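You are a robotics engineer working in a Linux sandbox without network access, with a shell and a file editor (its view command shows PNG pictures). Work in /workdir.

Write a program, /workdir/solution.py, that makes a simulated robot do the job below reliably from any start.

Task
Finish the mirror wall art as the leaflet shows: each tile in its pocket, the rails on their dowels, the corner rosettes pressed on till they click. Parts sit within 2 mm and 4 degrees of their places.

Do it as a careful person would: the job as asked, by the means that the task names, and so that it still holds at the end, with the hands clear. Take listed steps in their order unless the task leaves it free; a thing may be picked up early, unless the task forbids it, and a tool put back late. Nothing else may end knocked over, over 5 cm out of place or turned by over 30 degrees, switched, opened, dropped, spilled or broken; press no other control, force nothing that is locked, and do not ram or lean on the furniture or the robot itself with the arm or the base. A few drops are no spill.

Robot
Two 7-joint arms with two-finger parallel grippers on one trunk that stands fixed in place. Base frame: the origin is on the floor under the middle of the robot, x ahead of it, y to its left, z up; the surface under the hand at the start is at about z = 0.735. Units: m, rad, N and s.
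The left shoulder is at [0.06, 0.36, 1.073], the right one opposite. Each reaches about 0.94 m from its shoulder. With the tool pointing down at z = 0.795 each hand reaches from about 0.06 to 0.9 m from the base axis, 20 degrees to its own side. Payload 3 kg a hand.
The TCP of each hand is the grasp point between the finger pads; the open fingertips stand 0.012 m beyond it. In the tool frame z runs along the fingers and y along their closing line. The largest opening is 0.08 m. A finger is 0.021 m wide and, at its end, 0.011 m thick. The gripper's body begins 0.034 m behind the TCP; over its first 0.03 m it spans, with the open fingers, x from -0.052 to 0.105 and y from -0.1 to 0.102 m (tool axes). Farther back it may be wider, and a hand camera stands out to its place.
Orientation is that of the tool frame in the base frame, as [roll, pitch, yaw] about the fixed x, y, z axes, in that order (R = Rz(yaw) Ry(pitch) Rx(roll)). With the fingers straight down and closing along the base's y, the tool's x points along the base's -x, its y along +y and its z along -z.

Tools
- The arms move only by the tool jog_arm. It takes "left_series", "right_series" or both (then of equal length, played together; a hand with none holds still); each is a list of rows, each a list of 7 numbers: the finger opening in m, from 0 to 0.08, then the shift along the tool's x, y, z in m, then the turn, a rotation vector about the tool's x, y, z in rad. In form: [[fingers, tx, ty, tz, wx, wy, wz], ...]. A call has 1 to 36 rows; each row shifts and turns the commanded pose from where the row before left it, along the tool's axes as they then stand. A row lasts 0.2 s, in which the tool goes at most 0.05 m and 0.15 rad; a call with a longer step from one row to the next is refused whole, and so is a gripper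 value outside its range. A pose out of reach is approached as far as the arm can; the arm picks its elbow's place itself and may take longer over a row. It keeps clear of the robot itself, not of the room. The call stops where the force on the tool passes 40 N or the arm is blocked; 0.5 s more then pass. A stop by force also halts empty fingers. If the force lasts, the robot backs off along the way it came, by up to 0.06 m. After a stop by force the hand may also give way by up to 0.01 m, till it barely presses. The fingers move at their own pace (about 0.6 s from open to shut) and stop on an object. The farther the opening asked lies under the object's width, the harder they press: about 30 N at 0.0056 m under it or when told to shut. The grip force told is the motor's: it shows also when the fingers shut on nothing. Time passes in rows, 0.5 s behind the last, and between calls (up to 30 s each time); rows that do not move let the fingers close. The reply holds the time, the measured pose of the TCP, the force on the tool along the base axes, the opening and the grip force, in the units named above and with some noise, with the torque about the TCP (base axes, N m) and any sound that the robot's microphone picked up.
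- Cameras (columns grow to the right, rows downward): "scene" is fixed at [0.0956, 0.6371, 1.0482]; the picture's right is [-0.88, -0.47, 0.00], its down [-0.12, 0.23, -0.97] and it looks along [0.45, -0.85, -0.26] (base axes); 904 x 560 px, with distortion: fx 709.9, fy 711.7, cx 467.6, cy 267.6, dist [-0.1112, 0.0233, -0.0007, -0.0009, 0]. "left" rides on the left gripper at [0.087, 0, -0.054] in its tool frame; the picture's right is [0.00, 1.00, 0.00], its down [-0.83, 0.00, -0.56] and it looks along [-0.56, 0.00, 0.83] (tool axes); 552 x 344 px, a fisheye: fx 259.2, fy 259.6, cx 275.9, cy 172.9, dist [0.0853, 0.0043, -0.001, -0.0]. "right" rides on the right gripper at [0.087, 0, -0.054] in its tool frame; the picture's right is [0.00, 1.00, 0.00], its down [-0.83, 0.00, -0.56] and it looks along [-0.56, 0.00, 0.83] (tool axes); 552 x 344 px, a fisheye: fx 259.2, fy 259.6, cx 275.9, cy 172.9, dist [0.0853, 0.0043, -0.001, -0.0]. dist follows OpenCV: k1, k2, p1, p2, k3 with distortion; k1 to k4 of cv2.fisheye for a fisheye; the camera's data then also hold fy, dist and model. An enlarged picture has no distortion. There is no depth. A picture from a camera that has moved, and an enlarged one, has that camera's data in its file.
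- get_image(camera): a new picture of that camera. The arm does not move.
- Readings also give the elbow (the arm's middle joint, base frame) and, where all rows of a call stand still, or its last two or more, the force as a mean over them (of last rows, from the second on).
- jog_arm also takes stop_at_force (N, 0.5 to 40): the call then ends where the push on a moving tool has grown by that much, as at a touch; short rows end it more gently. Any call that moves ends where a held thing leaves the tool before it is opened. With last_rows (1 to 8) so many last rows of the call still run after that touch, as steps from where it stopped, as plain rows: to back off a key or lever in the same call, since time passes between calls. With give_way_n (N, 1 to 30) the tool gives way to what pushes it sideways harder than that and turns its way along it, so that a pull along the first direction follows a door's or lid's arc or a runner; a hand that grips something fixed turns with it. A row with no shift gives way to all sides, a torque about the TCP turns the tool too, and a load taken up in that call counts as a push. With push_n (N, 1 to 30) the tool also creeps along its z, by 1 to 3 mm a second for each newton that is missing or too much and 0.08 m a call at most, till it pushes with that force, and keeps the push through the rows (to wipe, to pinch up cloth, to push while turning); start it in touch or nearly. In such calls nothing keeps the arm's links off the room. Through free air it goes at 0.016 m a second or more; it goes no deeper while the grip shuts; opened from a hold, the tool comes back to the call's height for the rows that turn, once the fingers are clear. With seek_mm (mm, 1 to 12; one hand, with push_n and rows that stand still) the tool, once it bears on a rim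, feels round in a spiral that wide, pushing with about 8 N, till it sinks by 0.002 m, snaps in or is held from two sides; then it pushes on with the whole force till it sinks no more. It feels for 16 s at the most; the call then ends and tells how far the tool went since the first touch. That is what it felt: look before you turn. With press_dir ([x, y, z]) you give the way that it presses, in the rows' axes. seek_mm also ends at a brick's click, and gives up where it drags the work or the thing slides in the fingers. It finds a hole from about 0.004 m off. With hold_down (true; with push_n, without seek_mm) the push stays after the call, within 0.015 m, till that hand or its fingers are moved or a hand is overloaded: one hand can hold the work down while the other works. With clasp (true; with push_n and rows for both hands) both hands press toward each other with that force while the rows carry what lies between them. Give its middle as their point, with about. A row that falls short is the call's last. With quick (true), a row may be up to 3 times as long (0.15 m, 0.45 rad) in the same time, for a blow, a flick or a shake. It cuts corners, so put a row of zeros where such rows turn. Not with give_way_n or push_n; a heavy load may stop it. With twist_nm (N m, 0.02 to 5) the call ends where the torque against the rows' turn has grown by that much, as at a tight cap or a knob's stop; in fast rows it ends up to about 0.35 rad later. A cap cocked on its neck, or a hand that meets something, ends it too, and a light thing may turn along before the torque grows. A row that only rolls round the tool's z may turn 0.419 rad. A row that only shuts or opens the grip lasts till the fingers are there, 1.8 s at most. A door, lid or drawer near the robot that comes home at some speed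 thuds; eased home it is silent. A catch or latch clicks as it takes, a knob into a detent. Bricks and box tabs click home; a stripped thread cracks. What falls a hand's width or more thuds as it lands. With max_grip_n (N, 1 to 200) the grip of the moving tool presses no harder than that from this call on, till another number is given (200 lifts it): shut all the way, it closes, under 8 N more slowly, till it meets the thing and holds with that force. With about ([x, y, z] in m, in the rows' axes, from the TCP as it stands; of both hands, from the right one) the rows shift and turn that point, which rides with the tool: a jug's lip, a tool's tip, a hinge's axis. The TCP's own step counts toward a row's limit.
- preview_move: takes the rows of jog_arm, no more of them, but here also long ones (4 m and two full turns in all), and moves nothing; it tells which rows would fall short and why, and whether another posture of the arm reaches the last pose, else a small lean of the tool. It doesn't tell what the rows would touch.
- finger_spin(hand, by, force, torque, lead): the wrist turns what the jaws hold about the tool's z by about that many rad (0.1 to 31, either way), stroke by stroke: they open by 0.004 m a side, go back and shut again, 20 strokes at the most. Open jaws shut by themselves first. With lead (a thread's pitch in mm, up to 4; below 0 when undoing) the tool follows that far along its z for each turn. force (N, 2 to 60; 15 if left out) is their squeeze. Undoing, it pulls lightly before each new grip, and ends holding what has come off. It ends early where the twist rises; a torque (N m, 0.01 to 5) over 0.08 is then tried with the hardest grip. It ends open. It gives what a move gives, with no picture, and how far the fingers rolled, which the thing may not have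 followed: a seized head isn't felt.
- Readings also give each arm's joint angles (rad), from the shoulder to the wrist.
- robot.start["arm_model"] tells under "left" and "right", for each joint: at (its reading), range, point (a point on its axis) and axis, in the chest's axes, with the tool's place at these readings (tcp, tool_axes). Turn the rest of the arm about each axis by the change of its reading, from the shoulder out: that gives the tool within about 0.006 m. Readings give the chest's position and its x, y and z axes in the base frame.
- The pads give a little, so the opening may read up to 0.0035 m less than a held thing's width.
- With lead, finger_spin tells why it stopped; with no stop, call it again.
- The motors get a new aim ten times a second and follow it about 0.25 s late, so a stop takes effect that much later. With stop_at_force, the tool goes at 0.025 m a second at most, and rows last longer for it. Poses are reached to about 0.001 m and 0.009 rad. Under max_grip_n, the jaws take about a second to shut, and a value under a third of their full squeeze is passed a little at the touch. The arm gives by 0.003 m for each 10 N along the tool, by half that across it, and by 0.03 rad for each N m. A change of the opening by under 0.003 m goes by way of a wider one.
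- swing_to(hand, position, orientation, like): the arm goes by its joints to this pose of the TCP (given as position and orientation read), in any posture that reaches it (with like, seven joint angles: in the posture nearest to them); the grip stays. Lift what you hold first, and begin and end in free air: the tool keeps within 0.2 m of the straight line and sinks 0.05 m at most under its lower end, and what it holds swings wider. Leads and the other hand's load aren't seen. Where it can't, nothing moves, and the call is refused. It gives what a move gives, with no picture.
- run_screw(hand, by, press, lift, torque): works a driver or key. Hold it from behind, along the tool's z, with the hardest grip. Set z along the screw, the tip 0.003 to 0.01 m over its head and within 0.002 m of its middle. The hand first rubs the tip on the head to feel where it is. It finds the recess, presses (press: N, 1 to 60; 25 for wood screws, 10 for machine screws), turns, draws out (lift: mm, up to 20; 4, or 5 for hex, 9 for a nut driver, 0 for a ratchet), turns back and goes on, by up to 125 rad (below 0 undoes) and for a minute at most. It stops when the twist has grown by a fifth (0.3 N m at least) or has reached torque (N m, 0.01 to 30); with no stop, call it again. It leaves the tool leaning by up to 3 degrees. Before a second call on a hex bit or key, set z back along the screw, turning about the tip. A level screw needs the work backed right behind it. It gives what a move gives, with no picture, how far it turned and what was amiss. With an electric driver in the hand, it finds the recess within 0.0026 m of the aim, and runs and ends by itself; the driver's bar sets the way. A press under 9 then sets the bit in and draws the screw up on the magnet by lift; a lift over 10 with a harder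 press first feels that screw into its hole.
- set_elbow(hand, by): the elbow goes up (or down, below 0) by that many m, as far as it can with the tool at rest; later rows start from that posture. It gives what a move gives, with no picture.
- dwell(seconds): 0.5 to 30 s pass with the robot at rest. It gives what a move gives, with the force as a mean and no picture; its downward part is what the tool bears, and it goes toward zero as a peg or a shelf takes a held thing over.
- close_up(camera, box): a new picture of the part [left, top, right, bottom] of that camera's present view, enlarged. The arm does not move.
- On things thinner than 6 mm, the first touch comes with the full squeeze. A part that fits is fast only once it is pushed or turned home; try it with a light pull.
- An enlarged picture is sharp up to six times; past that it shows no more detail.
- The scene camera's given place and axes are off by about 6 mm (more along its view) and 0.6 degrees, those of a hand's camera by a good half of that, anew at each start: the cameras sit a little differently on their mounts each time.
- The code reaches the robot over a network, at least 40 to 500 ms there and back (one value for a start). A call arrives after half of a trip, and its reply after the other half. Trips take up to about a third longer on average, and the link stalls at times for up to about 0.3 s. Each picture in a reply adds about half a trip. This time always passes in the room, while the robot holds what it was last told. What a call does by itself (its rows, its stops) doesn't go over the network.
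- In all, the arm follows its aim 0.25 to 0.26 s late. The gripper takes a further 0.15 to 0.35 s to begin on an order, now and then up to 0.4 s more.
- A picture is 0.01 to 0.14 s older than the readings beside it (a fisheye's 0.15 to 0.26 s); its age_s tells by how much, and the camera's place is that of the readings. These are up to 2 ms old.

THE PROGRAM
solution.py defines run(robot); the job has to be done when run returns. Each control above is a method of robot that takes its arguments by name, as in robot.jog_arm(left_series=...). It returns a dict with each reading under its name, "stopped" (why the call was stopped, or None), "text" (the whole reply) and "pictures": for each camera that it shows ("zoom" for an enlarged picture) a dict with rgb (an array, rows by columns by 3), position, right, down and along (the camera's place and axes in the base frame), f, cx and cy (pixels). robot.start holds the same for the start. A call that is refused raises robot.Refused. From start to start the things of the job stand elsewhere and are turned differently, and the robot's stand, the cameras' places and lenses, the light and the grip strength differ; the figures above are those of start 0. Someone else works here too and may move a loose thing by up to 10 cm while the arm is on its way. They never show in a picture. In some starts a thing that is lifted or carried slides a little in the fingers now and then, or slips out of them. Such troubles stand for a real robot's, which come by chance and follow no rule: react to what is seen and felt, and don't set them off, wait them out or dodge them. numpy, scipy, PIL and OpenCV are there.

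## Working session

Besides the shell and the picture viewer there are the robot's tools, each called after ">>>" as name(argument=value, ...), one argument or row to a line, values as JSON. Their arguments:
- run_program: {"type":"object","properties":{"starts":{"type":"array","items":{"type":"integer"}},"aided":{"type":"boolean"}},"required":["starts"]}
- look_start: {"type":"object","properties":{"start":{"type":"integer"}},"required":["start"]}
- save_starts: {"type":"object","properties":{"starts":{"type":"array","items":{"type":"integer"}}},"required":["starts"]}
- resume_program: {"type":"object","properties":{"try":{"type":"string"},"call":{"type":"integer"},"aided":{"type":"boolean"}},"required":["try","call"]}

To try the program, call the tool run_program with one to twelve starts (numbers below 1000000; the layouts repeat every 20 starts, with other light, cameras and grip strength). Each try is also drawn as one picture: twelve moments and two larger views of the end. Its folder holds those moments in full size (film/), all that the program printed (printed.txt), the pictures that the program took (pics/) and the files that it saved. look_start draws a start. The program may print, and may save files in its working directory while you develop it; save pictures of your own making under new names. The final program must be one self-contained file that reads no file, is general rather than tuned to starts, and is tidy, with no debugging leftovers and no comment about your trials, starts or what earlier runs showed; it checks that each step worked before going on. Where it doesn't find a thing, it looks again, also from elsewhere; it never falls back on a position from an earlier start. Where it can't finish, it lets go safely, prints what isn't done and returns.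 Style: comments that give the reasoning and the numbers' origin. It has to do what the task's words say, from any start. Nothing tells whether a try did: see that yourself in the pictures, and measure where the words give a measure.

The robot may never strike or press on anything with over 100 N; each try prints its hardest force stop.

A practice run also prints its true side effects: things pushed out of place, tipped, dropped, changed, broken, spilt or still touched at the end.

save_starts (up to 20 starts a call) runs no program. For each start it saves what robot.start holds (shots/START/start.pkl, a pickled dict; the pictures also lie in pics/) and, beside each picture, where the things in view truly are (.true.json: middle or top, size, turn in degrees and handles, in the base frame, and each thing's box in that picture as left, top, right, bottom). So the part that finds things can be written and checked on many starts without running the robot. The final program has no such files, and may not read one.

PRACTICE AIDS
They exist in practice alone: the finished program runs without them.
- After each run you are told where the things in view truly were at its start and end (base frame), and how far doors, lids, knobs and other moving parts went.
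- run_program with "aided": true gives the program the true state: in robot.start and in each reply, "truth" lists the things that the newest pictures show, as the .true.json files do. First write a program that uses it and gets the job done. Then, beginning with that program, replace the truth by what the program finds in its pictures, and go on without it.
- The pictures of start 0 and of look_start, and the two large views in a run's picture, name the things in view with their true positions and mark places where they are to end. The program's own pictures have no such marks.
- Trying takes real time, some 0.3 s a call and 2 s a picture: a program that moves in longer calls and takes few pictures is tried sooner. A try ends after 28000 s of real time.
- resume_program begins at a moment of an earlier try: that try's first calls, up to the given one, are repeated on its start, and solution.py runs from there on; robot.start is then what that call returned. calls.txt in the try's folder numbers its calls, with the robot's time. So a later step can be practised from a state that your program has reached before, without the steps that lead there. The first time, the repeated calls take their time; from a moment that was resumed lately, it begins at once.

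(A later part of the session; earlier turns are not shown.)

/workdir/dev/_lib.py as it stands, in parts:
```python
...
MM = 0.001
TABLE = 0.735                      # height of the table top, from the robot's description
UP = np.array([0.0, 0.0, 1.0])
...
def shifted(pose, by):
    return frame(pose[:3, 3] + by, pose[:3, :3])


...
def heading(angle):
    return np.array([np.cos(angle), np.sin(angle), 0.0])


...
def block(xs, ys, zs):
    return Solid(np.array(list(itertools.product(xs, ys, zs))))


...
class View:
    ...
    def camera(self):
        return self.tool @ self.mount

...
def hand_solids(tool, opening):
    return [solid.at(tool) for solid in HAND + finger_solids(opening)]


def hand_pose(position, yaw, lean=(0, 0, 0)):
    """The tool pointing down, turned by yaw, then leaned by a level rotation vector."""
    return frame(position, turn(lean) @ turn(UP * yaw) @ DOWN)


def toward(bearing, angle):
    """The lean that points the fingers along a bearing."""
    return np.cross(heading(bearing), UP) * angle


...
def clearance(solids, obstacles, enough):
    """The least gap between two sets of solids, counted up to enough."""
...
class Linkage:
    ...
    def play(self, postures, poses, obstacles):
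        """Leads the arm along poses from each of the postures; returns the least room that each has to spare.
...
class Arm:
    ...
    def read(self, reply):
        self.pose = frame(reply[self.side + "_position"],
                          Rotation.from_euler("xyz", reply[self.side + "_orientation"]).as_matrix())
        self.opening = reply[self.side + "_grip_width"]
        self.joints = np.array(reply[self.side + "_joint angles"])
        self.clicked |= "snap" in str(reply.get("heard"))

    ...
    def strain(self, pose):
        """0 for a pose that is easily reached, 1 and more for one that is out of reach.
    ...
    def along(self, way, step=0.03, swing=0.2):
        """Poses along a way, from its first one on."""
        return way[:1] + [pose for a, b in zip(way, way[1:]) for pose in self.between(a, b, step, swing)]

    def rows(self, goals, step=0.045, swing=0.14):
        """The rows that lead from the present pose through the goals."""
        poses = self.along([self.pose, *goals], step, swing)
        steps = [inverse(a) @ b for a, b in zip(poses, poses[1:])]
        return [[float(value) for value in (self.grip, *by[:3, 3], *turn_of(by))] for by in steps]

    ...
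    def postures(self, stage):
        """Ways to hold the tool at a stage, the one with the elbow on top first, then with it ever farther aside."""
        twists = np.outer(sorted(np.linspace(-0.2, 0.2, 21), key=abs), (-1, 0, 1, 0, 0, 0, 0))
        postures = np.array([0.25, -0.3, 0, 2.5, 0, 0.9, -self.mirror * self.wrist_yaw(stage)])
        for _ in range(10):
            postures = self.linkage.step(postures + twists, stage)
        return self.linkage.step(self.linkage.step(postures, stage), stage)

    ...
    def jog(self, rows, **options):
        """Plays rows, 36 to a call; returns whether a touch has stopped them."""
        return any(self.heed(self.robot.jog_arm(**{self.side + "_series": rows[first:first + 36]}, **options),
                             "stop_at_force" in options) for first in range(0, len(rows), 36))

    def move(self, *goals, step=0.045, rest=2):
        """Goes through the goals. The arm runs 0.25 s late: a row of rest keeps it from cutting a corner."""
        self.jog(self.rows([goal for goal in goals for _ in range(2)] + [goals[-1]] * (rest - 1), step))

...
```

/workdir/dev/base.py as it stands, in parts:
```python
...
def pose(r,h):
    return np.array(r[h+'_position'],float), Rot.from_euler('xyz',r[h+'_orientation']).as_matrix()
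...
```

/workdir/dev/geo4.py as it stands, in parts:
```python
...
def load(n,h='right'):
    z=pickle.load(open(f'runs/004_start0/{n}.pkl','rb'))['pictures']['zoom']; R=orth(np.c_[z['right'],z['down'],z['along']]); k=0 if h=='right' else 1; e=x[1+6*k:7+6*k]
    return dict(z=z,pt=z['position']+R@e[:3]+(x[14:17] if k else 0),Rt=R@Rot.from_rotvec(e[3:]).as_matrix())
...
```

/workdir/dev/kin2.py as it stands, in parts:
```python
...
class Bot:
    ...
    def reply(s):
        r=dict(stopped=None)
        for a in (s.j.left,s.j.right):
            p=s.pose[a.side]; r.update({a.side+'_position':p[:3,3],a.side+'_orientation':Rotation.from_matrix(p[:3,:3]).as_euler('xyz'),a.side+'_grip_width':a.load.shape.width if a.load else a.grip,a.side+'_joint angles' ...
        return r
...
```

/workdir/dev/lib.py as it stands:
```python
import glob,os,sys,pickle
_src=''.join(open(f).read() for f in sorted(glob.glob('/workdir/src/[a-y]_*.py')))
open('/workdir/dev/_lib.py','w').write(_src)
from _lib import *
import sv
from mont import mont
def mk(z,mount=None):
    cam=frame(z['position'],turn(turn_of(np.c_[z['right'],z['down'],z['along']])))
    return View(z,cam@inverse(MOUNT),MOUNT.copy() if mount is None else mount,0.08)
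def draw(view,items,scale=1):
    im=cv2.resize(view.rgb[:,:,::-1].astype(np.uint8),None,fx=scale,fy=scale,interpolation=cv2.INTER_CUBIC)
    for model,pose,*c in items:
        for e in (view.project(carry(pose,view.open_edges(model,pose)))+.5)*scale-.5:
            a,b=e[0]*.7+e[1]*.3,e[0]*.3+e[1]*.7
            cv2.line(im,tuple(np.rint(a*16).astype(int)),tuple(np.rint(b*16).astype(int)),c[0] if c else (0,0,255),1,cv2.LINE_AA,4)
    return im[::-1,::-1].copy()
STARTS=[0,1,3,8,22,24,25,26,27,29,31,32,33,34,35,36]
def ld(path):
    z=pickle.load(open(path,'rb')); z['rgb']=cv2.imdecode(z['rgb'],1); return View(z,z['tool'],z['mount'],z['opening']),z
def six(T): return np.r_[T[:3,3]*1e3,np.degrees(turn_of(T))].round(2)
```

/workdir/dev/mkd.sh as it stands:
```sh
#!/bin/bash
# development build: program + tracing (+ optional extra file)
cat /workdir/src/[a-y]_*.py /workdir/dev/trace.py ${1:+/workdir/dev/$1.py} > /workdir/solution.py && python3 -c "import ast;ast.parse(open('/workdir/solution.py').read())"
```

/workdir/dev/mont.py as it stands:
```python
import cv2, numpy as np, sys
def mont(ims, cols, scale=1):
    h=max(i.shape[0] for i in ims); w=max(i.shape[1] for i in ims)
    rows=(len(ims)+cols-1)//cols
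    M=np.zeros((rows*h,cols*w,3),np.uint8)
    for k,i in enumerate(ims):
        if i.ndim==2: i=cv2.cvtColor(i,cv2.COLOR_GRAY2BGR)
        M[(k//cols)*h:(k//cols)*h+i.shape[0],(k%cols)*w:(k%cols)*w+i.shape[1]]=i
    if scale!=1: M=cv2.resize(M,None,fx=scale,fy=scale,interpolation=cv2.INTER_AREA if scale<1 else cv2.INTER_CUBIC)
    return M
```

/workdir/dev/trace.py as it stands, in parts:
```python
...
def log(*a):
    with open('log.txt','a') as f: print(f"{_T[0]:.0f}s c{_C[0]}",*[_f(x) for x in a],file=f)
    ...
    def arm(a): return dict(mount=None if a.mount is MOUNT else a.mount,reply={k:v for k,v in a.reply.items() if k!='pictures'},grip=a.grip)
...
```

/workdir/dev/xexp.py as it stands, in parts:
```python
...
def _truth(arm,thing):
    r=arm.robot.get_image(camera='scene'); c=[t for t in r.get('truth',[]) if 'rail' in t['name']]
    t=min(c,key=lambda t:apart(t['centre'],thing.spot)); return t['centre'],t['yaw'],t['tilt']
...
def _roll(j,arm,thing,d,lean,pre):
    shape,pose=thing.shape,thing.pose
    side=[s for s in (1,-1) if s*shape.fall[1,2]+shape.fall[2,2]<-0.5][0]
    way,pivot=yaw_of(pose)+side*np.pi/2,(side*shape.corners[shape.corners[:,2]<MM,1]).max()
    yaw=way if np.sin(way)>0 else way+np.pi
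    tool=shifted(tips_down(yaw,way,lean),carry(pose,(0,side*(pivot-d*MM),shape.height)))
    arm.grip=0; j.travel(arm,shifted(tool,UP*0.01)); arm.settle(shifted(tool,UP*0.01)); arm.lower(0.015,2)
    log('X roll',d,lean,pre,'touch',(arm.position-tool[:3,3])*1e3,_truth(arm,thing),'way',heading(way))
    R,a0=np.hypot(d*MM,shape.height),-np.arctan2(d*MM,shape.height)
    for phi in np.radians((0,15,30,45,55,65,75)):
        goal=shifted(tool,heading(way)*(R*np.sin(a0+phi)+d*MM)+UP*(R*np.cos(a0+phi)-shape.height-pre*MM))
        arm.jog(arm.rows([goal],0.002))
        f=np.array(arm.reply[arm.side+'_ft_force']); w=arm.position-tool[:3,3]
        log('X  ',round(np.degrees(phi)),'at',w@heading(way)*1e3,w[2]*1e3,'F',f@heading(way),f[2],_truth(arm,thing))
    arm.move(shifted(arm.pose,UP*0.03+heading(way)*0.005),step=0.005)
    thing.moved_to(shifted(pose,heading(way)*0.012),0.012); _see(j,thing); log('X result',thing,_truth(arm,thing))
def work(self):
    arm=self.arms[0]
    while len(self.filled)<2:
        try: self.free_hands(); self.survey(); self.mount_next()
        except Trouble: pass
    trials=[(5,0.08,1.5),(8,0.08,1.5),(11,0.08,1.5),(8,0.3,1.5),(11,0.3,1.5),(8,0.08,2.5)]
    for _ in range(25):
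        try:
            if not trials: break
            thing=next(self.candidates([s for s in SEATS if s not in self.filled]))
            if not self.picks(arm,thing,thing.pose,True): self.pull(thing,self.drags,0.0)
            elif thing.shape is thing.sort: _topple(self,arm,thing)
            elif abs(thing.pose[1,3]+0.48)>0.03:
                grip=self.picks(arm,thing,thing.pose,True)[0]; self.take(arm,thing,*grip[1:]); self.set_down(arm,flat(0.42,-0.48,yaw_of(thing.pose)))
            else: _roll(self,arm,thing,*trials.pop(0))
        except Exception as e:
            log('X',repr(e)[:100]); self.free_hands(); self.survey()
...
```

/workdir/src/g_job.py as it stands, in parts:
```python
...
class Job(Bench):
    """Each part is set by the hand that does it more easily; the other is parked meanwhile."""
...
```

```bash
cd /workdir; grep -E " X |STOP" runs/043_start9/log.txt | cut -d' ' -f3- | cut -c1-150
```

```text
X toppled <short rail on its other side 0.71 [0.442, -0.568]> [[0.442, -0.568, 0.744], -7.0, 90]
X roll 5 0.08 1.5 touch [0.316, 1.716, 0.219] [[0.455, -0.464, 0.744], -7.0, 90] way [-0.12, -0.993, 0.0]
X   0 at -0.451 -0.081 F -1.001 5.1 [[0.455, -0.465, 0.744], -7.0, 89]
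X   15 at 4.66 0.619 F -0.44 7.7 [[0.454, -0.467, 0.747], -7.0, 74]
X   30 at 10.626 -0.281 F 3.069 10.0 [[0.454, -0.471, 0.749], -7.0, 56]
X   45 at 14.189 -7.681 F 0.246 0.2 [[0.454, -0.462, 0.744], -7.0, 90]
X   55 at 16.853 -4.081 F 0.135 -0.5 [[0.454, -0.462, 0.744], -7.0, 90]
X   65 at 19.022 -7.781 F 0.051 -0.7 [[0.454, -0.462, 0.744], -7.0, 90]
X   75 at 21.44 -10.681 F 0.063 -0.1 [[0.454, -0.462, 0.744], -7.0, 90]
X result <short rail on its other side 0.80 [0.455, -0.462]> [[0.454, -0.462, 0.744], -7.0, 90]
X roll 8 0.08 1.5 touch [0.448, 1.27, 0.125] [[0.454, -0.462, 0.744], -7.0, 90] way [-0.116, -0.993, 0.0]
X   0 at -0.549 0.025 F -1.327 6.4 [[0.454, -0.462, 0.744], -7.0, 90]
X   15 at 4.75 0.225 F -1.566 5.6 [[0.454, -0.463, 0.745], -7.0, 85]
X   30 at 11.685 0.425 F 0.584 4.9 [[0.453, -0.467, 0.748], -7.0, 65]
X   45 at 14.933 -3.775 F 0.292 -0.3 [[0.453, -0.469, 0.749], -7.0, 33]
X   55 at 17.55 -1.675 F 0.462 0.4 [[0.452, -0.473, 0.746], -7.0, 0]
X   65 at 21.704 -4.875 F 1.104 -0.1 [[0.452, -0.473, 0.746], -7.0, 0]
X   75 at 22.819 -6.775 F -0.21 -0.1 [[0.452, -0.473, 0.746], -7.0, 0]
X result <short rail 0.94 [0.453, -0.474]> [[0.452, -0.473, 0.746], -7.0, 0]
X toppled <short rail on its other side 0.72 [0.414, -0.542]> [[0.414, -0.542, 0.744], -9.0, 90]
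X roll 11 0.08 1.5 touch [-0.203, 0.688, 0.28] [[0.419, -0.48, 0.744], -8.0, 90] way [-0.145, -0.99, 0.0]
X   0 at -0.185 0.18 F -1.909 4.5 [[0.419, -0.48, 0.744], -8.0, 90]
X   15 at 4.441 0.08 F -2.074 10.9 [[0.418, -0.483, 0.744], -8.0, 90]
X   30 at 10.634 1.18 F -0.652 0.2 [[0.418, -0.487, 0.744], -9.0, 90]
X   45 at 16.529 0.38 F -0.27 0.0 [[0.418, -0.488, 0.744], -9.0, 90]
X   55 at 20.618 0.28 F -0.422 0.8 [[0.418, -0.488, 0.744], -9.0, 90]
X   65 at 21.494 -1.82 F -0.565 -0.3 [[0.418, -0.488, 0.744], -9.0, 90]
X   75 at 25.13 -5.02 F -0.495 -1.0 [[0.418, -0.488, 0.744], -9.0, 90]
X result <short rail on its other side 0.80 [0.419, -0.488]> [[0.418, -0.488, 0.744], -9.0, 90]
X roll 8 0.3 1.5 touch [0.51, 0.617, 0.244] [[0.418, -0.488, 0.744], -9.0, 90] way [-0.147, -0.989, 0.0]
X   0 at -0.234 0.044 F -1.792 5.3 [[0.418, -0.488, 0.744], -9.0, 90]
X   15 at 3.942 0.444 F -1.015 5.8 [[0.417, -0.489, 0.745], -9.0, 85]
X   30 at 10.716 0.644 F 1.704 8.0 [[0.417, -0.493, 0.748], -9.0, 63]
X   45 at 15.091 -4.656 F -0.637 0.5 [[0.417, -0.489, 0.744], -9.0, 90]
X   55 at 18.436 -2.556 F -0.179 0.2 [[0.417, -0.489, 0.744], -9.0, 90]
X   65 at 20.517 -3.556 F -0.465 0.2 [[0.417, -0.489, 0.744], -9.0, 90]
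X   75 at 24.327 -7.256 F -0.366 1.1 [[0.417, -0.489, 0.744], -9.0, 90]
X result <short rail on its other side 0.80 [0.418, -0.49]> [[0.417, -0.489, 0.744], -9.0, 90]
X roll 11 0.3 1.5 touch [-0.256, 0.879, 0.142] [[0.417, -0.489, 0.744], -9.0, 90] way [-0.149, -0.989, 0.0]
X   0 at -0.382 -0.058 F -1.002 5.7 [[0.417, -0.489, 0.744], -9.0, 90]
X   15 at 5.344 0.242 F -0.757 2.4 [[0.417, -0.491, 0.744], -9.0, 90]
X   30 at 11.057 0.242 F 0.752 -0.5 [[0.417, -0.493, 0.744], -9.0, 90]
X   45 at 15.654 0.142 F -0.129 0.7 [[0.417, -0.493, 0.744], -9.0, 90]
X   55 at 19.228 0.242 F -0.381 0.7 [[0.417, -0.493, 0.744], -9.0, 90]
X   65 at 22.467 -1.458 F -0.479 0.8 [[0.417, -0.493, 0.744], -9.0, 90]
X   75 at 25.301 -3.958 F -0.351 -0.9 [[0.417, -0.493, 0.744], -9.0, 90]
X result <short rail on its other side 0.80 [0.418, -0.493]> [[0.417, -0.493, 0.744], -9.0, 90]
X roll 8 0.08 2.5 touch [-0.281, 0.04, 0.192] [[0.417, -0.493, 0.744], -9.0, 90] way [-0.15, -0.989, 0.0]
X   0 at -0.758 0.192 F 0.423 6.9 [[0.417, -0.493, 0.744], -9.0, 90]
X   15 at 3.853 0.192 F -3.434 7.8 [[0.418, -0.497, 0.744], -9.0, 90]
X   30 at 10.292 1.092 F -3.467 17.2 [[0.417, -0.502, 0.746], -9.0, 76]
X   45 at 16.269 -8.908 F -0.015 -0.6 [[0.417, -0.499, 0.744], -9.0, 90]
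X   55 at 19.484 -2.908 F 0.402 -0.4 [[0.417, -0.499, 0.744], -9.0, 90]
X   65 at 20.538 -5.008 F 0.791 1.5 [[0.417, -0.499, 0.744], -9.0, 90]
X   75 at 22.881 -9.008 F -0.569 -0.2 [[0.417, -0.499, 0.744], -9.0, 90]
X result <short rail on its other side 0.81 [0.417, -0.5]> [[0.417, -0.499, 0.744], -9.0, 90]
```

```bash
cd /workdir/dev; python3 - <<'E'
s=open('xexp.py').read()
a=s.index('    R,a0='); b=s.index("    arm.move(shifted(arm.pose,UP*0.03+heading")
s=s[:a]+'''    force,stroke,step=pre; start=arm.pose
    arm.jog(arm.rows([start]*2+[shifted(start,heading(way)*stroke*MM)],step*MM),push_n=force,press_dir=[float(v) for v in -arm.pose[2,:3]])
    w=arm.position-tool[:3,3]; log('X   at',w@heading(way)*1e3,w[2]*1e3,arm.reply[arm.side+'_ft_force'],_truth(arm,thing))
'''+s[b:]
s=s.replace("[(5,0.08,1.5),(8,0.08,1.5),(11,0.08,1.5),(8,0.3,1.5),(11,0.3,1.5),(8,0.08,2.5)]","[(d,0.08,(f,d+17,st)) for f,st in ((5,2),(3,1),(5,1),(7,3)) for d in (8,10,12)]").replace('range(25)','range(45)')
s=s.replace("(arm.position-tool[:3,3])*1e3,_truth(arm,thing),'way',heading(way))","(arm.position-tool[:3,3])@heading(way)*1e3)")
open('xexp.py','w').write(s)
E
cd ..; dev/mkd.sh xexp
```

```text
(no output)
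```

>>> run_program(
  starts=[9],
  aided=true,
)

```text
start 9: the program ran to its end; ended at 2909 s after 1209 calls; force stops 0; side effects: none; picture: runs/044_start9/film.png
truly, at the start (base frame, m): painted art panel middle [0.436, -0.238, 0.745], turned -90.0 degrees; gold mirror tile middle [0.494, 0.201, 0.742], turned -105.0 degrees; black mirror tile middle [0.5, 0.004, 0.742], turned 122.0 degrees; silver mirror tile middle [0.535, 0.131, 0.742], turned 180.0 degrees; silver mirror tile middle [0.328, 0.162, 0.742], turned -111.0 degrees; gold mirror tile middle [0.358, 0.052, 0.742], turned 98.0 degrees; silver mirror tile middle [0.433, 0.165, 0.742], turned -53.0 degrees; black mirror tile middle [0.59, 0.053, 0.742], turned 40.0 degrees; black mirror tile middle [0.558, 0.22, 0.742], turned 107.0 degrees; silver mirror tile middle [0.427, -0.029, 0.742], turned -157.0 degrees; gold mirror tile middle [0.611, -0.051, 0.742], turned 176.0 degrees; long frame rail middle [0.415, -0.421, 0.746], turned -3.0 degrees; long frame rail middle [0.421, -0.484, 0.746], turned 6.0 degrees; short frame rail middle [0.431, -0.612, 0.746], turned 177.0 degrees; short frame rail middle [0.444, -0.549, 0.746], turned 10.0 degrees; corner rosette middle [0.596, -0.128, 0.754], turned -16.0 degrees
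truly, at the end (base frame, m): painted art panel middle [0.436, -0.238, 0.745], turned -90.0 degrees; gold mirror tile middle [0.494, 0.201, 0.742], turned -105.0 degrees; black mirror tile middle [0.5, 0.004, 0.742], turned 122.0 degrees; silver mirror tile middle [0.535, 0.131, 0.742], turned 180.0 degrees; silver mirror tile middle [0.328, 0.162, 0.742], turned -111.0 degrees; gold mirror tile middle [0.358, 0.052, 0.742], turned 98.0 degrees; silver mirror tile middle [0.433, 0.165, 0.742], turned -53.0 degrees; black mirror tile middle [0.59, 0.053, 0.742], turned 40.0 degrees; black mirror tile middle [0.558, 0.22, 0.742], turned 107.0 degrees; silver mirror tile middle [0.427, -0.029, 0.742], turned -157.0 degrees; gold mirror tile middle [0.611, -0.051, 0.742], turned 176.0 degrees; long frame rail middle [0.499, -0.314, 0.767], turned 51.0 degrees; long frame rail middle [0.34, -0.239, 0.755], turned 90.0 degrees; short frame rail middle [0.424, -0.483, 0.744], turned 174.0 degrees; short frame rail middle [0.435, -0.102, 0.755], turned 0.0 degrees; corner rosette middle [0.596, -0.128, 0.754], turned -16.0 degrees
Not done: long rail, short rail
```

```bash
cd /workdir; grep -E " X |STOP" runs/044_start9/log.txt | grep -v -E "result|toppled" | cut -d' ' -f3- | cut -c1-120
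```

```text
   STOP stopped in row 16 (right hand): the held thing left the tool; the commanded pose is now the measured one [523.1,
X roll 8 0.08 [5, 25, 2] touch 1.308
X   at 26.034 -10.355 [-0.2, 0.0, -1.0] [[0.421, -0.482, 0.744], 174.0, 90]
X roll 10 0.08 [5, 27, 2] touch 0.956
X   at 27.725 -0.885 [-0.8, 1.4, 0.1] [[0.42, -0.495, 0.744], 175.0, 90]
X roll 12 0.08 [5, 29, 2] touch -1.128
X   at 27.133 0.149 [1.0, 1.5, 5.0] [[0.418, -0.523, 0.744], 174.0, 90]
X roll 8 0.08 [3, 25, 1] touch 0.031
X   at 25.177 -11.393 [0.1, 0.1, 0.5] [[0.419, -0.483, 0.744], 174.0, 90]
X roll 10 0.08 [3, 27, 1] touch -0.741
X   at 25.565 0.168 [-0.8, 0.8, 3.2] [[0.417, -0.509, 0.744], 174.0, 90]
X roll 12 0.08 [3, 29, 1] touch -1.384
X   at 27.284 0.125 [0.2, 5.8, 2.7] [[0.414, -0.538, 0.744], 174.0, 90]
   STOP stopped in row 25 (right hand): the arm was blocked (forearm on something outside); the commanded pose is now th
X Trouble('the right arm stopped in row 25 (right hand): the arm was blocked (forearm on something out
   STOP stopped in row 26 (right hand): the arm was blocked (forearm on something outside); the commanded pose is now th
X Trouble('the right arm stopped in row 26 (right hand): the arm was blocked (forearm on something out
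   STOP stopped in row 26 (right hand): the arm was blocked (forearm on something outside); the commanded pose is now th
X Trouble('the right arm stopped in row 26 (right hand): the arm was blocked (forearm on something out
   STOP stopped in row 26 (right hand): the arm was blocked (forearm on something outside); the commanded pose is now th
X Trouble('the right arm stopped in row 26 (right hand): the arm was blocked (forearm on something out
   STOP stopped in row 26 (right hand): the arm was blocked (forearm on something outside); the commanded pose is now th
X Trouble('the right arm stopped in row 26 (right hand): the arm was blocked (forearm on something out
   STOP stopped in row 25 (right hand): the arm was blocked (forearm on something outside); the commanded pose is now th
X Trouble('the right arm stopped in row 25 (right hand): the arm was blocked (forearm on something out
   STOP stopped in row 26 (right hand): the arm was blocked (forearm on something outside); the commanded pose is now th
X Trouble('the right arm stopped in row 26 (right hand): the arm was blocked (forearm on something out
   STOP stopped in row 26 (right hand): the arm was blocked; the commanded pose is now the measured one [353.5, -515.2, 
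X Trouble('the right arm stopped in row 26 (right hand): the arm was blocked; the commanded pose is no
   STOP stopped in row 26 (right hand): the arm was blocked (forearm on something outside); the commanded pose is now th
X Trouble('the right arm stopped in row 26 (right hand): the arm was blocked (forearm on something out
   STOP stopped in row 25 (right hand): the arm was blocked (forearm on something outside); the commanded pose is now th
X Trouble('the right arm stopped in row 25 (right hand): the arm was blocked (forearm on something out
   STOP stopped in row 25 (right hand): the arm was blocked (forearm on something outside); the commanded pose is now th
X Trouble('the right arm stopped in row 25 (right hand): the arm was blocked (forearm on something out
   STOP stopped in row 26 (right hand): the arm was blocked (forearm on something outside); the commanded pose is now th
X Trouble('the right arm stopped in row 26 (right hand): the arm was blocked (forearm on something out
   STOP stopped in row 25 (right hand): the arm was blocked; the commanded pose is now the measured one [356.0, -504.1, 
X Trouble('the right arm stopped in row 25 (right hand): the arm was blocked; the commanded pose is no
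   STOP stopped in row 25 (right hand): the arm was blocked; the commanded pose is now the measured one [355.0, -515.1, 
X Trouble('the right arm stopped in row 25 (right hand): the arm was blocked; the commanded pose is no
   STOP stopped in row 26 (right hand): the arm was blocked (forearm on something outside); the commanded pose is now th
X Trouble('the right arm stopped in row 26 (right hand): the arm was blocked (forearm on something out
   STOP stopped in row 26 (right hand): the arm was blocked; the commanded pose is now the measured one [355.5, -514.7, 
X Trouble('the right arm stopped in row 26 (right hand): the arm was blocked; the commanded pose is no
   STOP stopped in row 26 (right hand): the arm was blocked; the commanded pose is now the measured one [356.0, -513.9, 
X Trouble('the right arm stopped in row 26 (right hand): the arm was blocked; the commanded pose is no
   STOP stopped in row 26 (right hand): the arm was blocked (forearm on something outside); the commanded pose is now th
X Trouble('the right arm stopped in row 26 (right hand): the arm was blocked (forearm on something out
   STOP stopped in row 25 (right hand): the arm was blocked (forearm on something outside); the commanded pose is now th
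X Trouble('the right arm stopped in row 25 (right hand): the arm was blocked (forearm on something out
   STOP stopped in row 26 (right hand): the arm was blocked (forearm on something outside); the commanded pose is now th
X Trouble('the right arm stopped in row 26 (right hand): the arm was blocked (forearm on something out
   STOP stopped in row 25 (right hand): the arm was blocked (forearm on something outside); the commanded pose is now th
X Trouble('the right arm stopped in row 25 (right hand): the arm was blocked (forearm on something out
   STOP stopped in row 26 (right hand): the arm was blocked; the commanded pose is now the measured one [355.4, -514.4, 
X Trouble('the right arm stopped in row 26 (right hand): the arm was blocked; the commanded pose is no
   STOP stopped in row 25 (right hand): the arm was blocked (forearm on something outside); the commanded pose is now th
X Trouble('the right arm stopped in row 25 (right hand): the arm was blocked (forearm on something out
   STOP stopped in row 25 (right hand): the arm was blocked (forearm on something outside); the commanded pose is now th
X Trouble('the right arm stopped in row 25 (right hand): the arm was blocked (forearm on something out
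   STOP stopped in row 26 (right hand): the arm was blocked; the commanded pose is now the measured one [355.0, -513.3, 
X Trouble('the right arm stopped in row 26 (right hand): the arm was blocked; the commanded pose is no
   STOP stopped in row 26 (right hand): the arm was blocked (forearm on something outside); the commanded pose is now th
X Trouble('the right arm stopped in row 26 (right hand): the arm was blocked (forearm on something out
   STOP stopped in row 25 (right hand): the arm was blocked (forearm on something outside); the commanded pose is now th
X Trouble('the right arm stopped in row 25 (right hand): the arm was blocked (forearm on something out
   STOP stopped in row 25 (right hand): the arm was blocked (forearm on something outside); the commanded pose is now th
X Trouble('the right arm stopped in row 25 (right hand): the arm was blocked (forearm on something out
   STOP stopped in row 25 (right hand): the arm was blocked (forearm on something outside); the commanded pose is now th
X Trouble('the right arm stopped in row 25 (right hand): the arm was blocked (forearm on something out
   STOP stopped in row 25 (right hand): the arm was blocked (forearm on something outside); the commanded pose is now th
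X Trouble('the right arm stopped in row 25 (right hand): the arm was blocked (forearm on something out
   STOP stopped in row 26 (right hand): the arm was blocked (forearm on something outside); the commanded pose is now th
X Trouble('the right arm stopped in row 26 (right hand): the arm was blocked (forearm on something out
   STOP stopped in row 25 (right hand): the arm was blocked (forearm on something outside); the commanded pose is now th
X Trouble('the right arm stopped in row 25 (right hand): the arm was blocked (forearm on something out
   STOP stopped in row 26 (right hand): the arm was blocked (forearm on something outside); the commanded pose is now th
X Trouble('the right arm stopped in row 26 (right hand): the arm was blocked (forearm on something out
X roll 8 0.08 [5, 25, 1] touch -0.099
X   at 23.081 -17.821 [-1.5, 5.5, 6.4] [[0.424, -0.483, 0.744], 174.0, 90]
```

```bash
cd /workdir; grep -m1 -B6 -A16 "held thing left" runs/044_start9/log.txt | cut -c1-200; echo ....; grep -m1 -B8 -A3 "forearm" runs/044_start9/log.txt | cut -c1-220; ls -la --time-style=full-iso runs/04[0-4]_start9/log.txt runs/03[6-9]_start9/film.png | awk '{print $7,$9}'
```

```text
81s c44   park left
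87s c46 take right <long rail 0.93 [0.415, -0.422]> [0.0, 0.0, 25.6, -0.0] 0.03
92s c48     fit v17 long rail 0.903 [-0.0, -0.6, 0.0, -0.0, 0.0, -0.0]
96s c50     lower 22.5 6 -> False 22.0 [-0.7, 0.8, 0.2]
97s c51   held [0.2, 0.0, 26.1] lean 0.003 0.017 44.9
97s c51 insert right seat0 [532.3, -237.9, 744.0, -89.9]
101s c52    STOP stopped in row 16 (right hand): the held thing left the tool; the commanded pose is now the measured one [523.1, -250.3, 820.6, -96.7] 0.0
101s c52 TROUBLE the long rail has slipped out of the hand
104s c54 survey
132s c69     fit v24 panel 0.861 [-2.1, -0.7, 0.0, 0.0, -0.0, 0.1]
132s c69     fit v24 panel 0.681 [2.2, 0.6, 0.0, -0.0, 0.0, 0.1]
132s c69     fit v24 panel 0.862 [0.1, -0.2, 0.0, 0.0, -0.0, -0.0]
132s c69  room 0.261 -0.638 4 [436.1, -238.1, 735.0, -89.9] <long rail 0.78 [0.421, -0.485]> <short rail 0.75 [0.444, -0.549]> <short rail 0.77 [0.431, -0.613]> 24
132s c69 state 0
140s c72  inspect v25 <long rail 0.94 [0.421, -0.485]> True [421.2, -484.5, 734.8, -174.0] [[0.84, 'short rail']]
140s c73 take right <long rail 0.94 [0.421, -0.485]> [0.0, 0.0, 27.8, -0.0] 0.03
146s c75     fit v26 long rail 0.87 [-0.0, -0.3, 0.0, 0.0, 0.0, -0.1]
150s c78     lower 21.8 6 -> False 22.1 [-0.1, -0.2, -0.8]
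155s c82   held [-7.1, -0.0, 26.8] lean 0.253 0.017 45.2
155s c82 insert right seat1 [340.1, -238.3, 744.0, -89.9]
159s c84     fit v27 long rail 0.806 [0.0, -0.0, 0.0, 0.0, -0.0, 0.1]
159s c84     fit v27 panel 0.888 [-0.2, -0.1, -0.0, 0.0, -0.0, 0.1]
159s c84     fit v27 panel 0.888 [-0.2, -0.1, -0.0, 0.0, 0.0, 0.1]
....
572s c270     lower 15.0 2 -> True 9.1 [0.1, -0.2, 0.3]
572s c270 X roll 12 0.08 [3, 29, 1] touch -1.384
579s c271 X   at 27.284 0.125 [0.2, 5.8, 2.7] [[0.414, -0.538, 0.744], 174.0, 90]
588s c275  inspect v61 <short rail on its side 0.72 [0.414, -0.539]> True [414.3, -538.7, 734.9, 173.5] [[0.55, 'short rail on its other side']]
588s c275 X result <short rail on its side 0.72 [0.414, -0.539]> [[0.414, -0.538, 0.744], 174.0, 90]
588s c275 take right <short rail on its side 0.72 [0.414, -0.539]> [65.0, 0.0, 18.9, -180.0] 0.034
596s c277    swing [0.3, -0.3, -0.0, 2.5, -0.0, 0.9, 0.7] -> [-0.8, -0.6, 1.1, 2.5, 0.6, 1.0, 0.7] off 0.035
599s c279    RAISE ELBOW [-0.8, -0.6, 1.1, 2.5, 0.6, 1.0, 0.7] -> [-0.2, -0.3, 0.5, 2.5, 0.2, 0.9, 1.0]
606s c280    STOP stopped in row 25 (right hand): the arm was blocked (forearm on something outside); the commanded pose is now the measured one [355.6, -512.9, 818.8, 2.3] 0.034
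606s c280 X Trouble('the right arm stopped in row 25 (right hand): the arm was blocked (forearm on something out
609s c282 survey
638s c294    swing [-1.7, 0.6, 2.0, 2.5, -0.6, 1.0, 1.0] -> [0.2, -0.3, 0.0, 2.5, 0.0, 0.9, -0.2] off 0.034
00:00:00.000000000 runs/036_start9/film.png
00:00:00.000000000 runs/037_start9/film.png
00:00:00.000000000 runs/038_start9/film.png
00:00:00.000000000 runs/039_start9/film.png
18:19:12.296057187 runs/040_start9/log.txt
18:23:35.178747815 runs/041_start9/log.txt
18:28:39.424076733 runs/042_start9/log.txt
18:40:44.803450345 runs/043_start9/log.txt
19:36:06.283321656 runs/044_start9/log.txt
```

```bash
cd /workdir; for f in $(grep -l "slipped out" runs/0[34]*/log.txt); do echo "== $f"; grep -B4 "slipped out" $f | grep -E "held|STOP|insert|set_down|TROUBLE" | sed 's/(right hand)//; s/; the commanded pose is now the measured one//' | cut -c1-130; grep -B12 "slipped out" $f | grep " take " | cut -c1-90; done 2>/dev/null | grep -v -E "held \[|TROUBLE" | head -70
```

```text
== runs/030_start0/log.txt
760s c370 insert seat17 [390.8, -345.9, 744.0, -3.6]
762s c371    STOP stopped in row 7 : the held thing left the tool [564.4, -300.6, 835.3, 178.7] 0.0
749s c365 take right <rosette 0.79 [0.666, -0.277]> [0.0, 0.0, 36.0, 180.0] 0.048
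== runs/031_start12/log.txt
901s c461 insert right seat17 [437.1, -40.6, 744.0, 2.0]
903s c462    STOP stopped in row 10 : the held thing left the tool [436.0, -41.6, 819.1, -177.7] 0.0
886s c452 take right <rosette 0.77 [0.553, -0.011]> [0.0, 0.0, 36.0, 180.0] 0.048
== runs/034_start42/log.txt
688s c353 insert right seat13 [522.4, -109.6, 744.0, 179.1]
690s c354    STOP stopped in row 8 : the held thing left the tool [525.5, -389.5, 820.1, -174.7] 0.0
677s c348 take right <short rail 0.86 [0.526, -0.516]> [0.0, 0.0, 25.0, -0.0] 0.03
== runs/035_start64/log.txt
871s c398 insert right seat13 [347.8, -107.8, 744.0, -176.7]
874s c399    STOP stopped in row 10 : the held thing left the tool [375.9, -244.7, 820.7, -176.1] 0.0
858s c391 take right <short rail 0.85 [0.421, -0.464]> [0.0, 0.0, 25.6, -0.0] 0.03
== runs/035_start69/log.txt
746s c393 insert right seat13 [437.0, -101.7, 744.0, -179.8]
748s c394    STOP stopped in row 7 : the held thing left the tool [437.0, -417.8, 821.0, 176.5] 0.0
735s c387 take right <short rail 0.88 [0.438, -0.515]> [0.0, 0.0, 25.6, -0.0] 0.03
== runs/035_start75/log.txt
607s c281 insert right seat10 [507.0, -208.7, 744.0, -91.2]
609s c282    STOP stopped in row 8 : the held thing left the tool [459.4, -366.5, 819.7, -157.6] 0.0
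592s c274 take right <long rail 1.02 [0.443, -0.427]> [0.0, 0.0, 25.6, -0.0] 0.03
== runs/036_start9/log.txt
454s c230 insert right seat2 [436.8, -374.0, 744.0, -179.8]
457s c231    STOP stopped in row 11 : the held thing left the tool [435.1, -373.9, 810.4, -179.6] 0.0
444s c225 take right <short rail 0.88 [0.463, -0.51]> [0.0, 0.0, 25.6, -0.0] 0.03
== runs/044_start9/log.txt
97s c51 insert right seat0 [532.3, -237.9, 744.0, -89.9]
101s c52    STOP stopped in row 16 : the held thing left the tool [523.1, -250.3, 820.6, -96.7] 0.0
87s c46 take right <long rail 0.93 [0.415, -0.422]> [0.0, 0.0, 25.6, -0.0] 0.03
```

```bash
cd /workdir/dev
cat > p4.py <<'E'
from lib import *
st=pickle.load(open('../runs/044_start9/start.pkl','rb'))
class R: start=st
j=Job(R); 
for a in j.arms: print(a.side,a.yaws,a.shoulder,a.linkage.lows.round(1),a.linkage.highs.round(1))
far=[block((-1,2),(-2,2),(0,TABLE))]+j.pillars
for x,z,fw in itertools.product((0.36,0.44,0.52),(0.9,),(0.2,0.5,0.785)):
    out=[]
    for a in j.arms:
        for lean in (-fw,np.pi/2-fw):
            tool=hand_pose((x,0.02-a.mirror*0.045,z),a.mirror*np.pi/2,toward(0,lean))
            stage=a.stage(tool); P=a.postures(stage); lw=a.linkage.play(P,a.along([stage,tool]),far)
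            out.append((round(a.strain(tool),2),round(lw[0],3),round(lw.max(),3),round(min(s.box[0][2] for s in hand_solids(tool,0.04))-TABLE,3)))
    print(x,z,fw,out)
g=hand_pose((0.4,-0.045,0.9),np.pi/2,toward(0,-0.5)); t=hand_pose((0.4,0.045,0.9),-np.pi/2,toward(0,np.pi/2-0.5))
print(clearance(hand_solids(g,0.05),hand_solids(t,0.05),0.1))
v,z=ld('../runs/044_start9/v24.pkl'); cv2.imwrite('o.png',cv2.resize(v.rgb[::-1,::-1,::-1].astype(np.uint8),None,fx=1.5,fy=1.5)); print(v.camera[:3,3],v.f)
E
python3 p4.py | sed 's/np.float64//g'
```

```text
right [-2.07694  3.64774] [ 0.06   -0.3599  1.0732] [-2.9 -1.7 -2.9  0.1 -2.9 -0.6 -3.6] [2.9 1.7 2.9 3.  2.9 3.1 2.1]
left [-3.64774  2.07694] [0.06   0.3601 1.0732] [-2.9 -1.7 -2.9  0.1 -2.9 -0.6 -3.6] [2.9 1.7 2.9 3.  2.9 3.1 2.1]
0.36 0.9 0.2 [(0.0, (0.077), (0.077), (0.147)), (0.0, (0.015), (0.042), (0.07)), (0.0, (0.073), (0.073), (0.147)), (0.0, (0.015), (0.037), (0.07))]
0.36 0.9 0.5 [(0.0, (0.081), (0.082), (0.14)), (0.0, (0.019), (0.046), (0.09)), (0.0, (0.081), (0.082), (0.14)), ((0.0), (0.019), (0.041), (0.09))]
0.36 0.9 0.785 [(0.0, (0.081), (0.082), (0.116)), (0.0, (0.026), (0.048), (0.115)), (0.0, (0.081), (0.082), (0.116)), (0.0, (0.027), (0.044), (0.115))]
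0.44 0.9 0.2 [(0.0, (0.081), (0.082), (0.147)), (0.0, (0.015), (0.053), (0.07)), (0.0, (0.081), (0.082), (0.147)), (0.0, (-0.025), (0.051), (0.07))]
0.44 0.9 0.5 [(0.0, (0.081), (0.082), (0.14)), (0.0, (0.047), (0.055), (0.09)), (0.0, (0.081), (0.082), (0.14)), (0.0, (0.037), (0.053), (0.09))]
0.44 0.9 0.785 [(0.0, (0.081), (0.082), (0.116)), (0.0, (0.053), (0.058), (0.115)), (0.0, (0.081), (0.082), (0.116)), (0.0, (0.048), (0.055), (0.115))]
0.52 0.9 0.2 [(0.0, (0.081), (0.082), (0.147)), (0.0, (0.054), (0.061), (0.07)), (0.0, (0.081), (0.082), (0.147)), (0.0, (0.051), (0.058), (0.07))]
0.52 0.9 0.5 [(0.0, (0.081), (0.082), (0.14)), (0.0, (0.06), (0.064), (0.09)), (0.0, (0.081), (0.082), (0.14)), (0.0, (0.057), (0.062), (0.09))]
0.52 0.9 0.785 [(0.0, (0.081), (0.082), (0.116)), (0.0, (0.068), (0.069), (0.115)), (0.0, (0.081), (0.081), (0.116)), (0.0, (0.064), (0.066), (0.115))]
0.015000000000000027
[ 0.34141097 -0.24710266  1.04463118] 459.7
```

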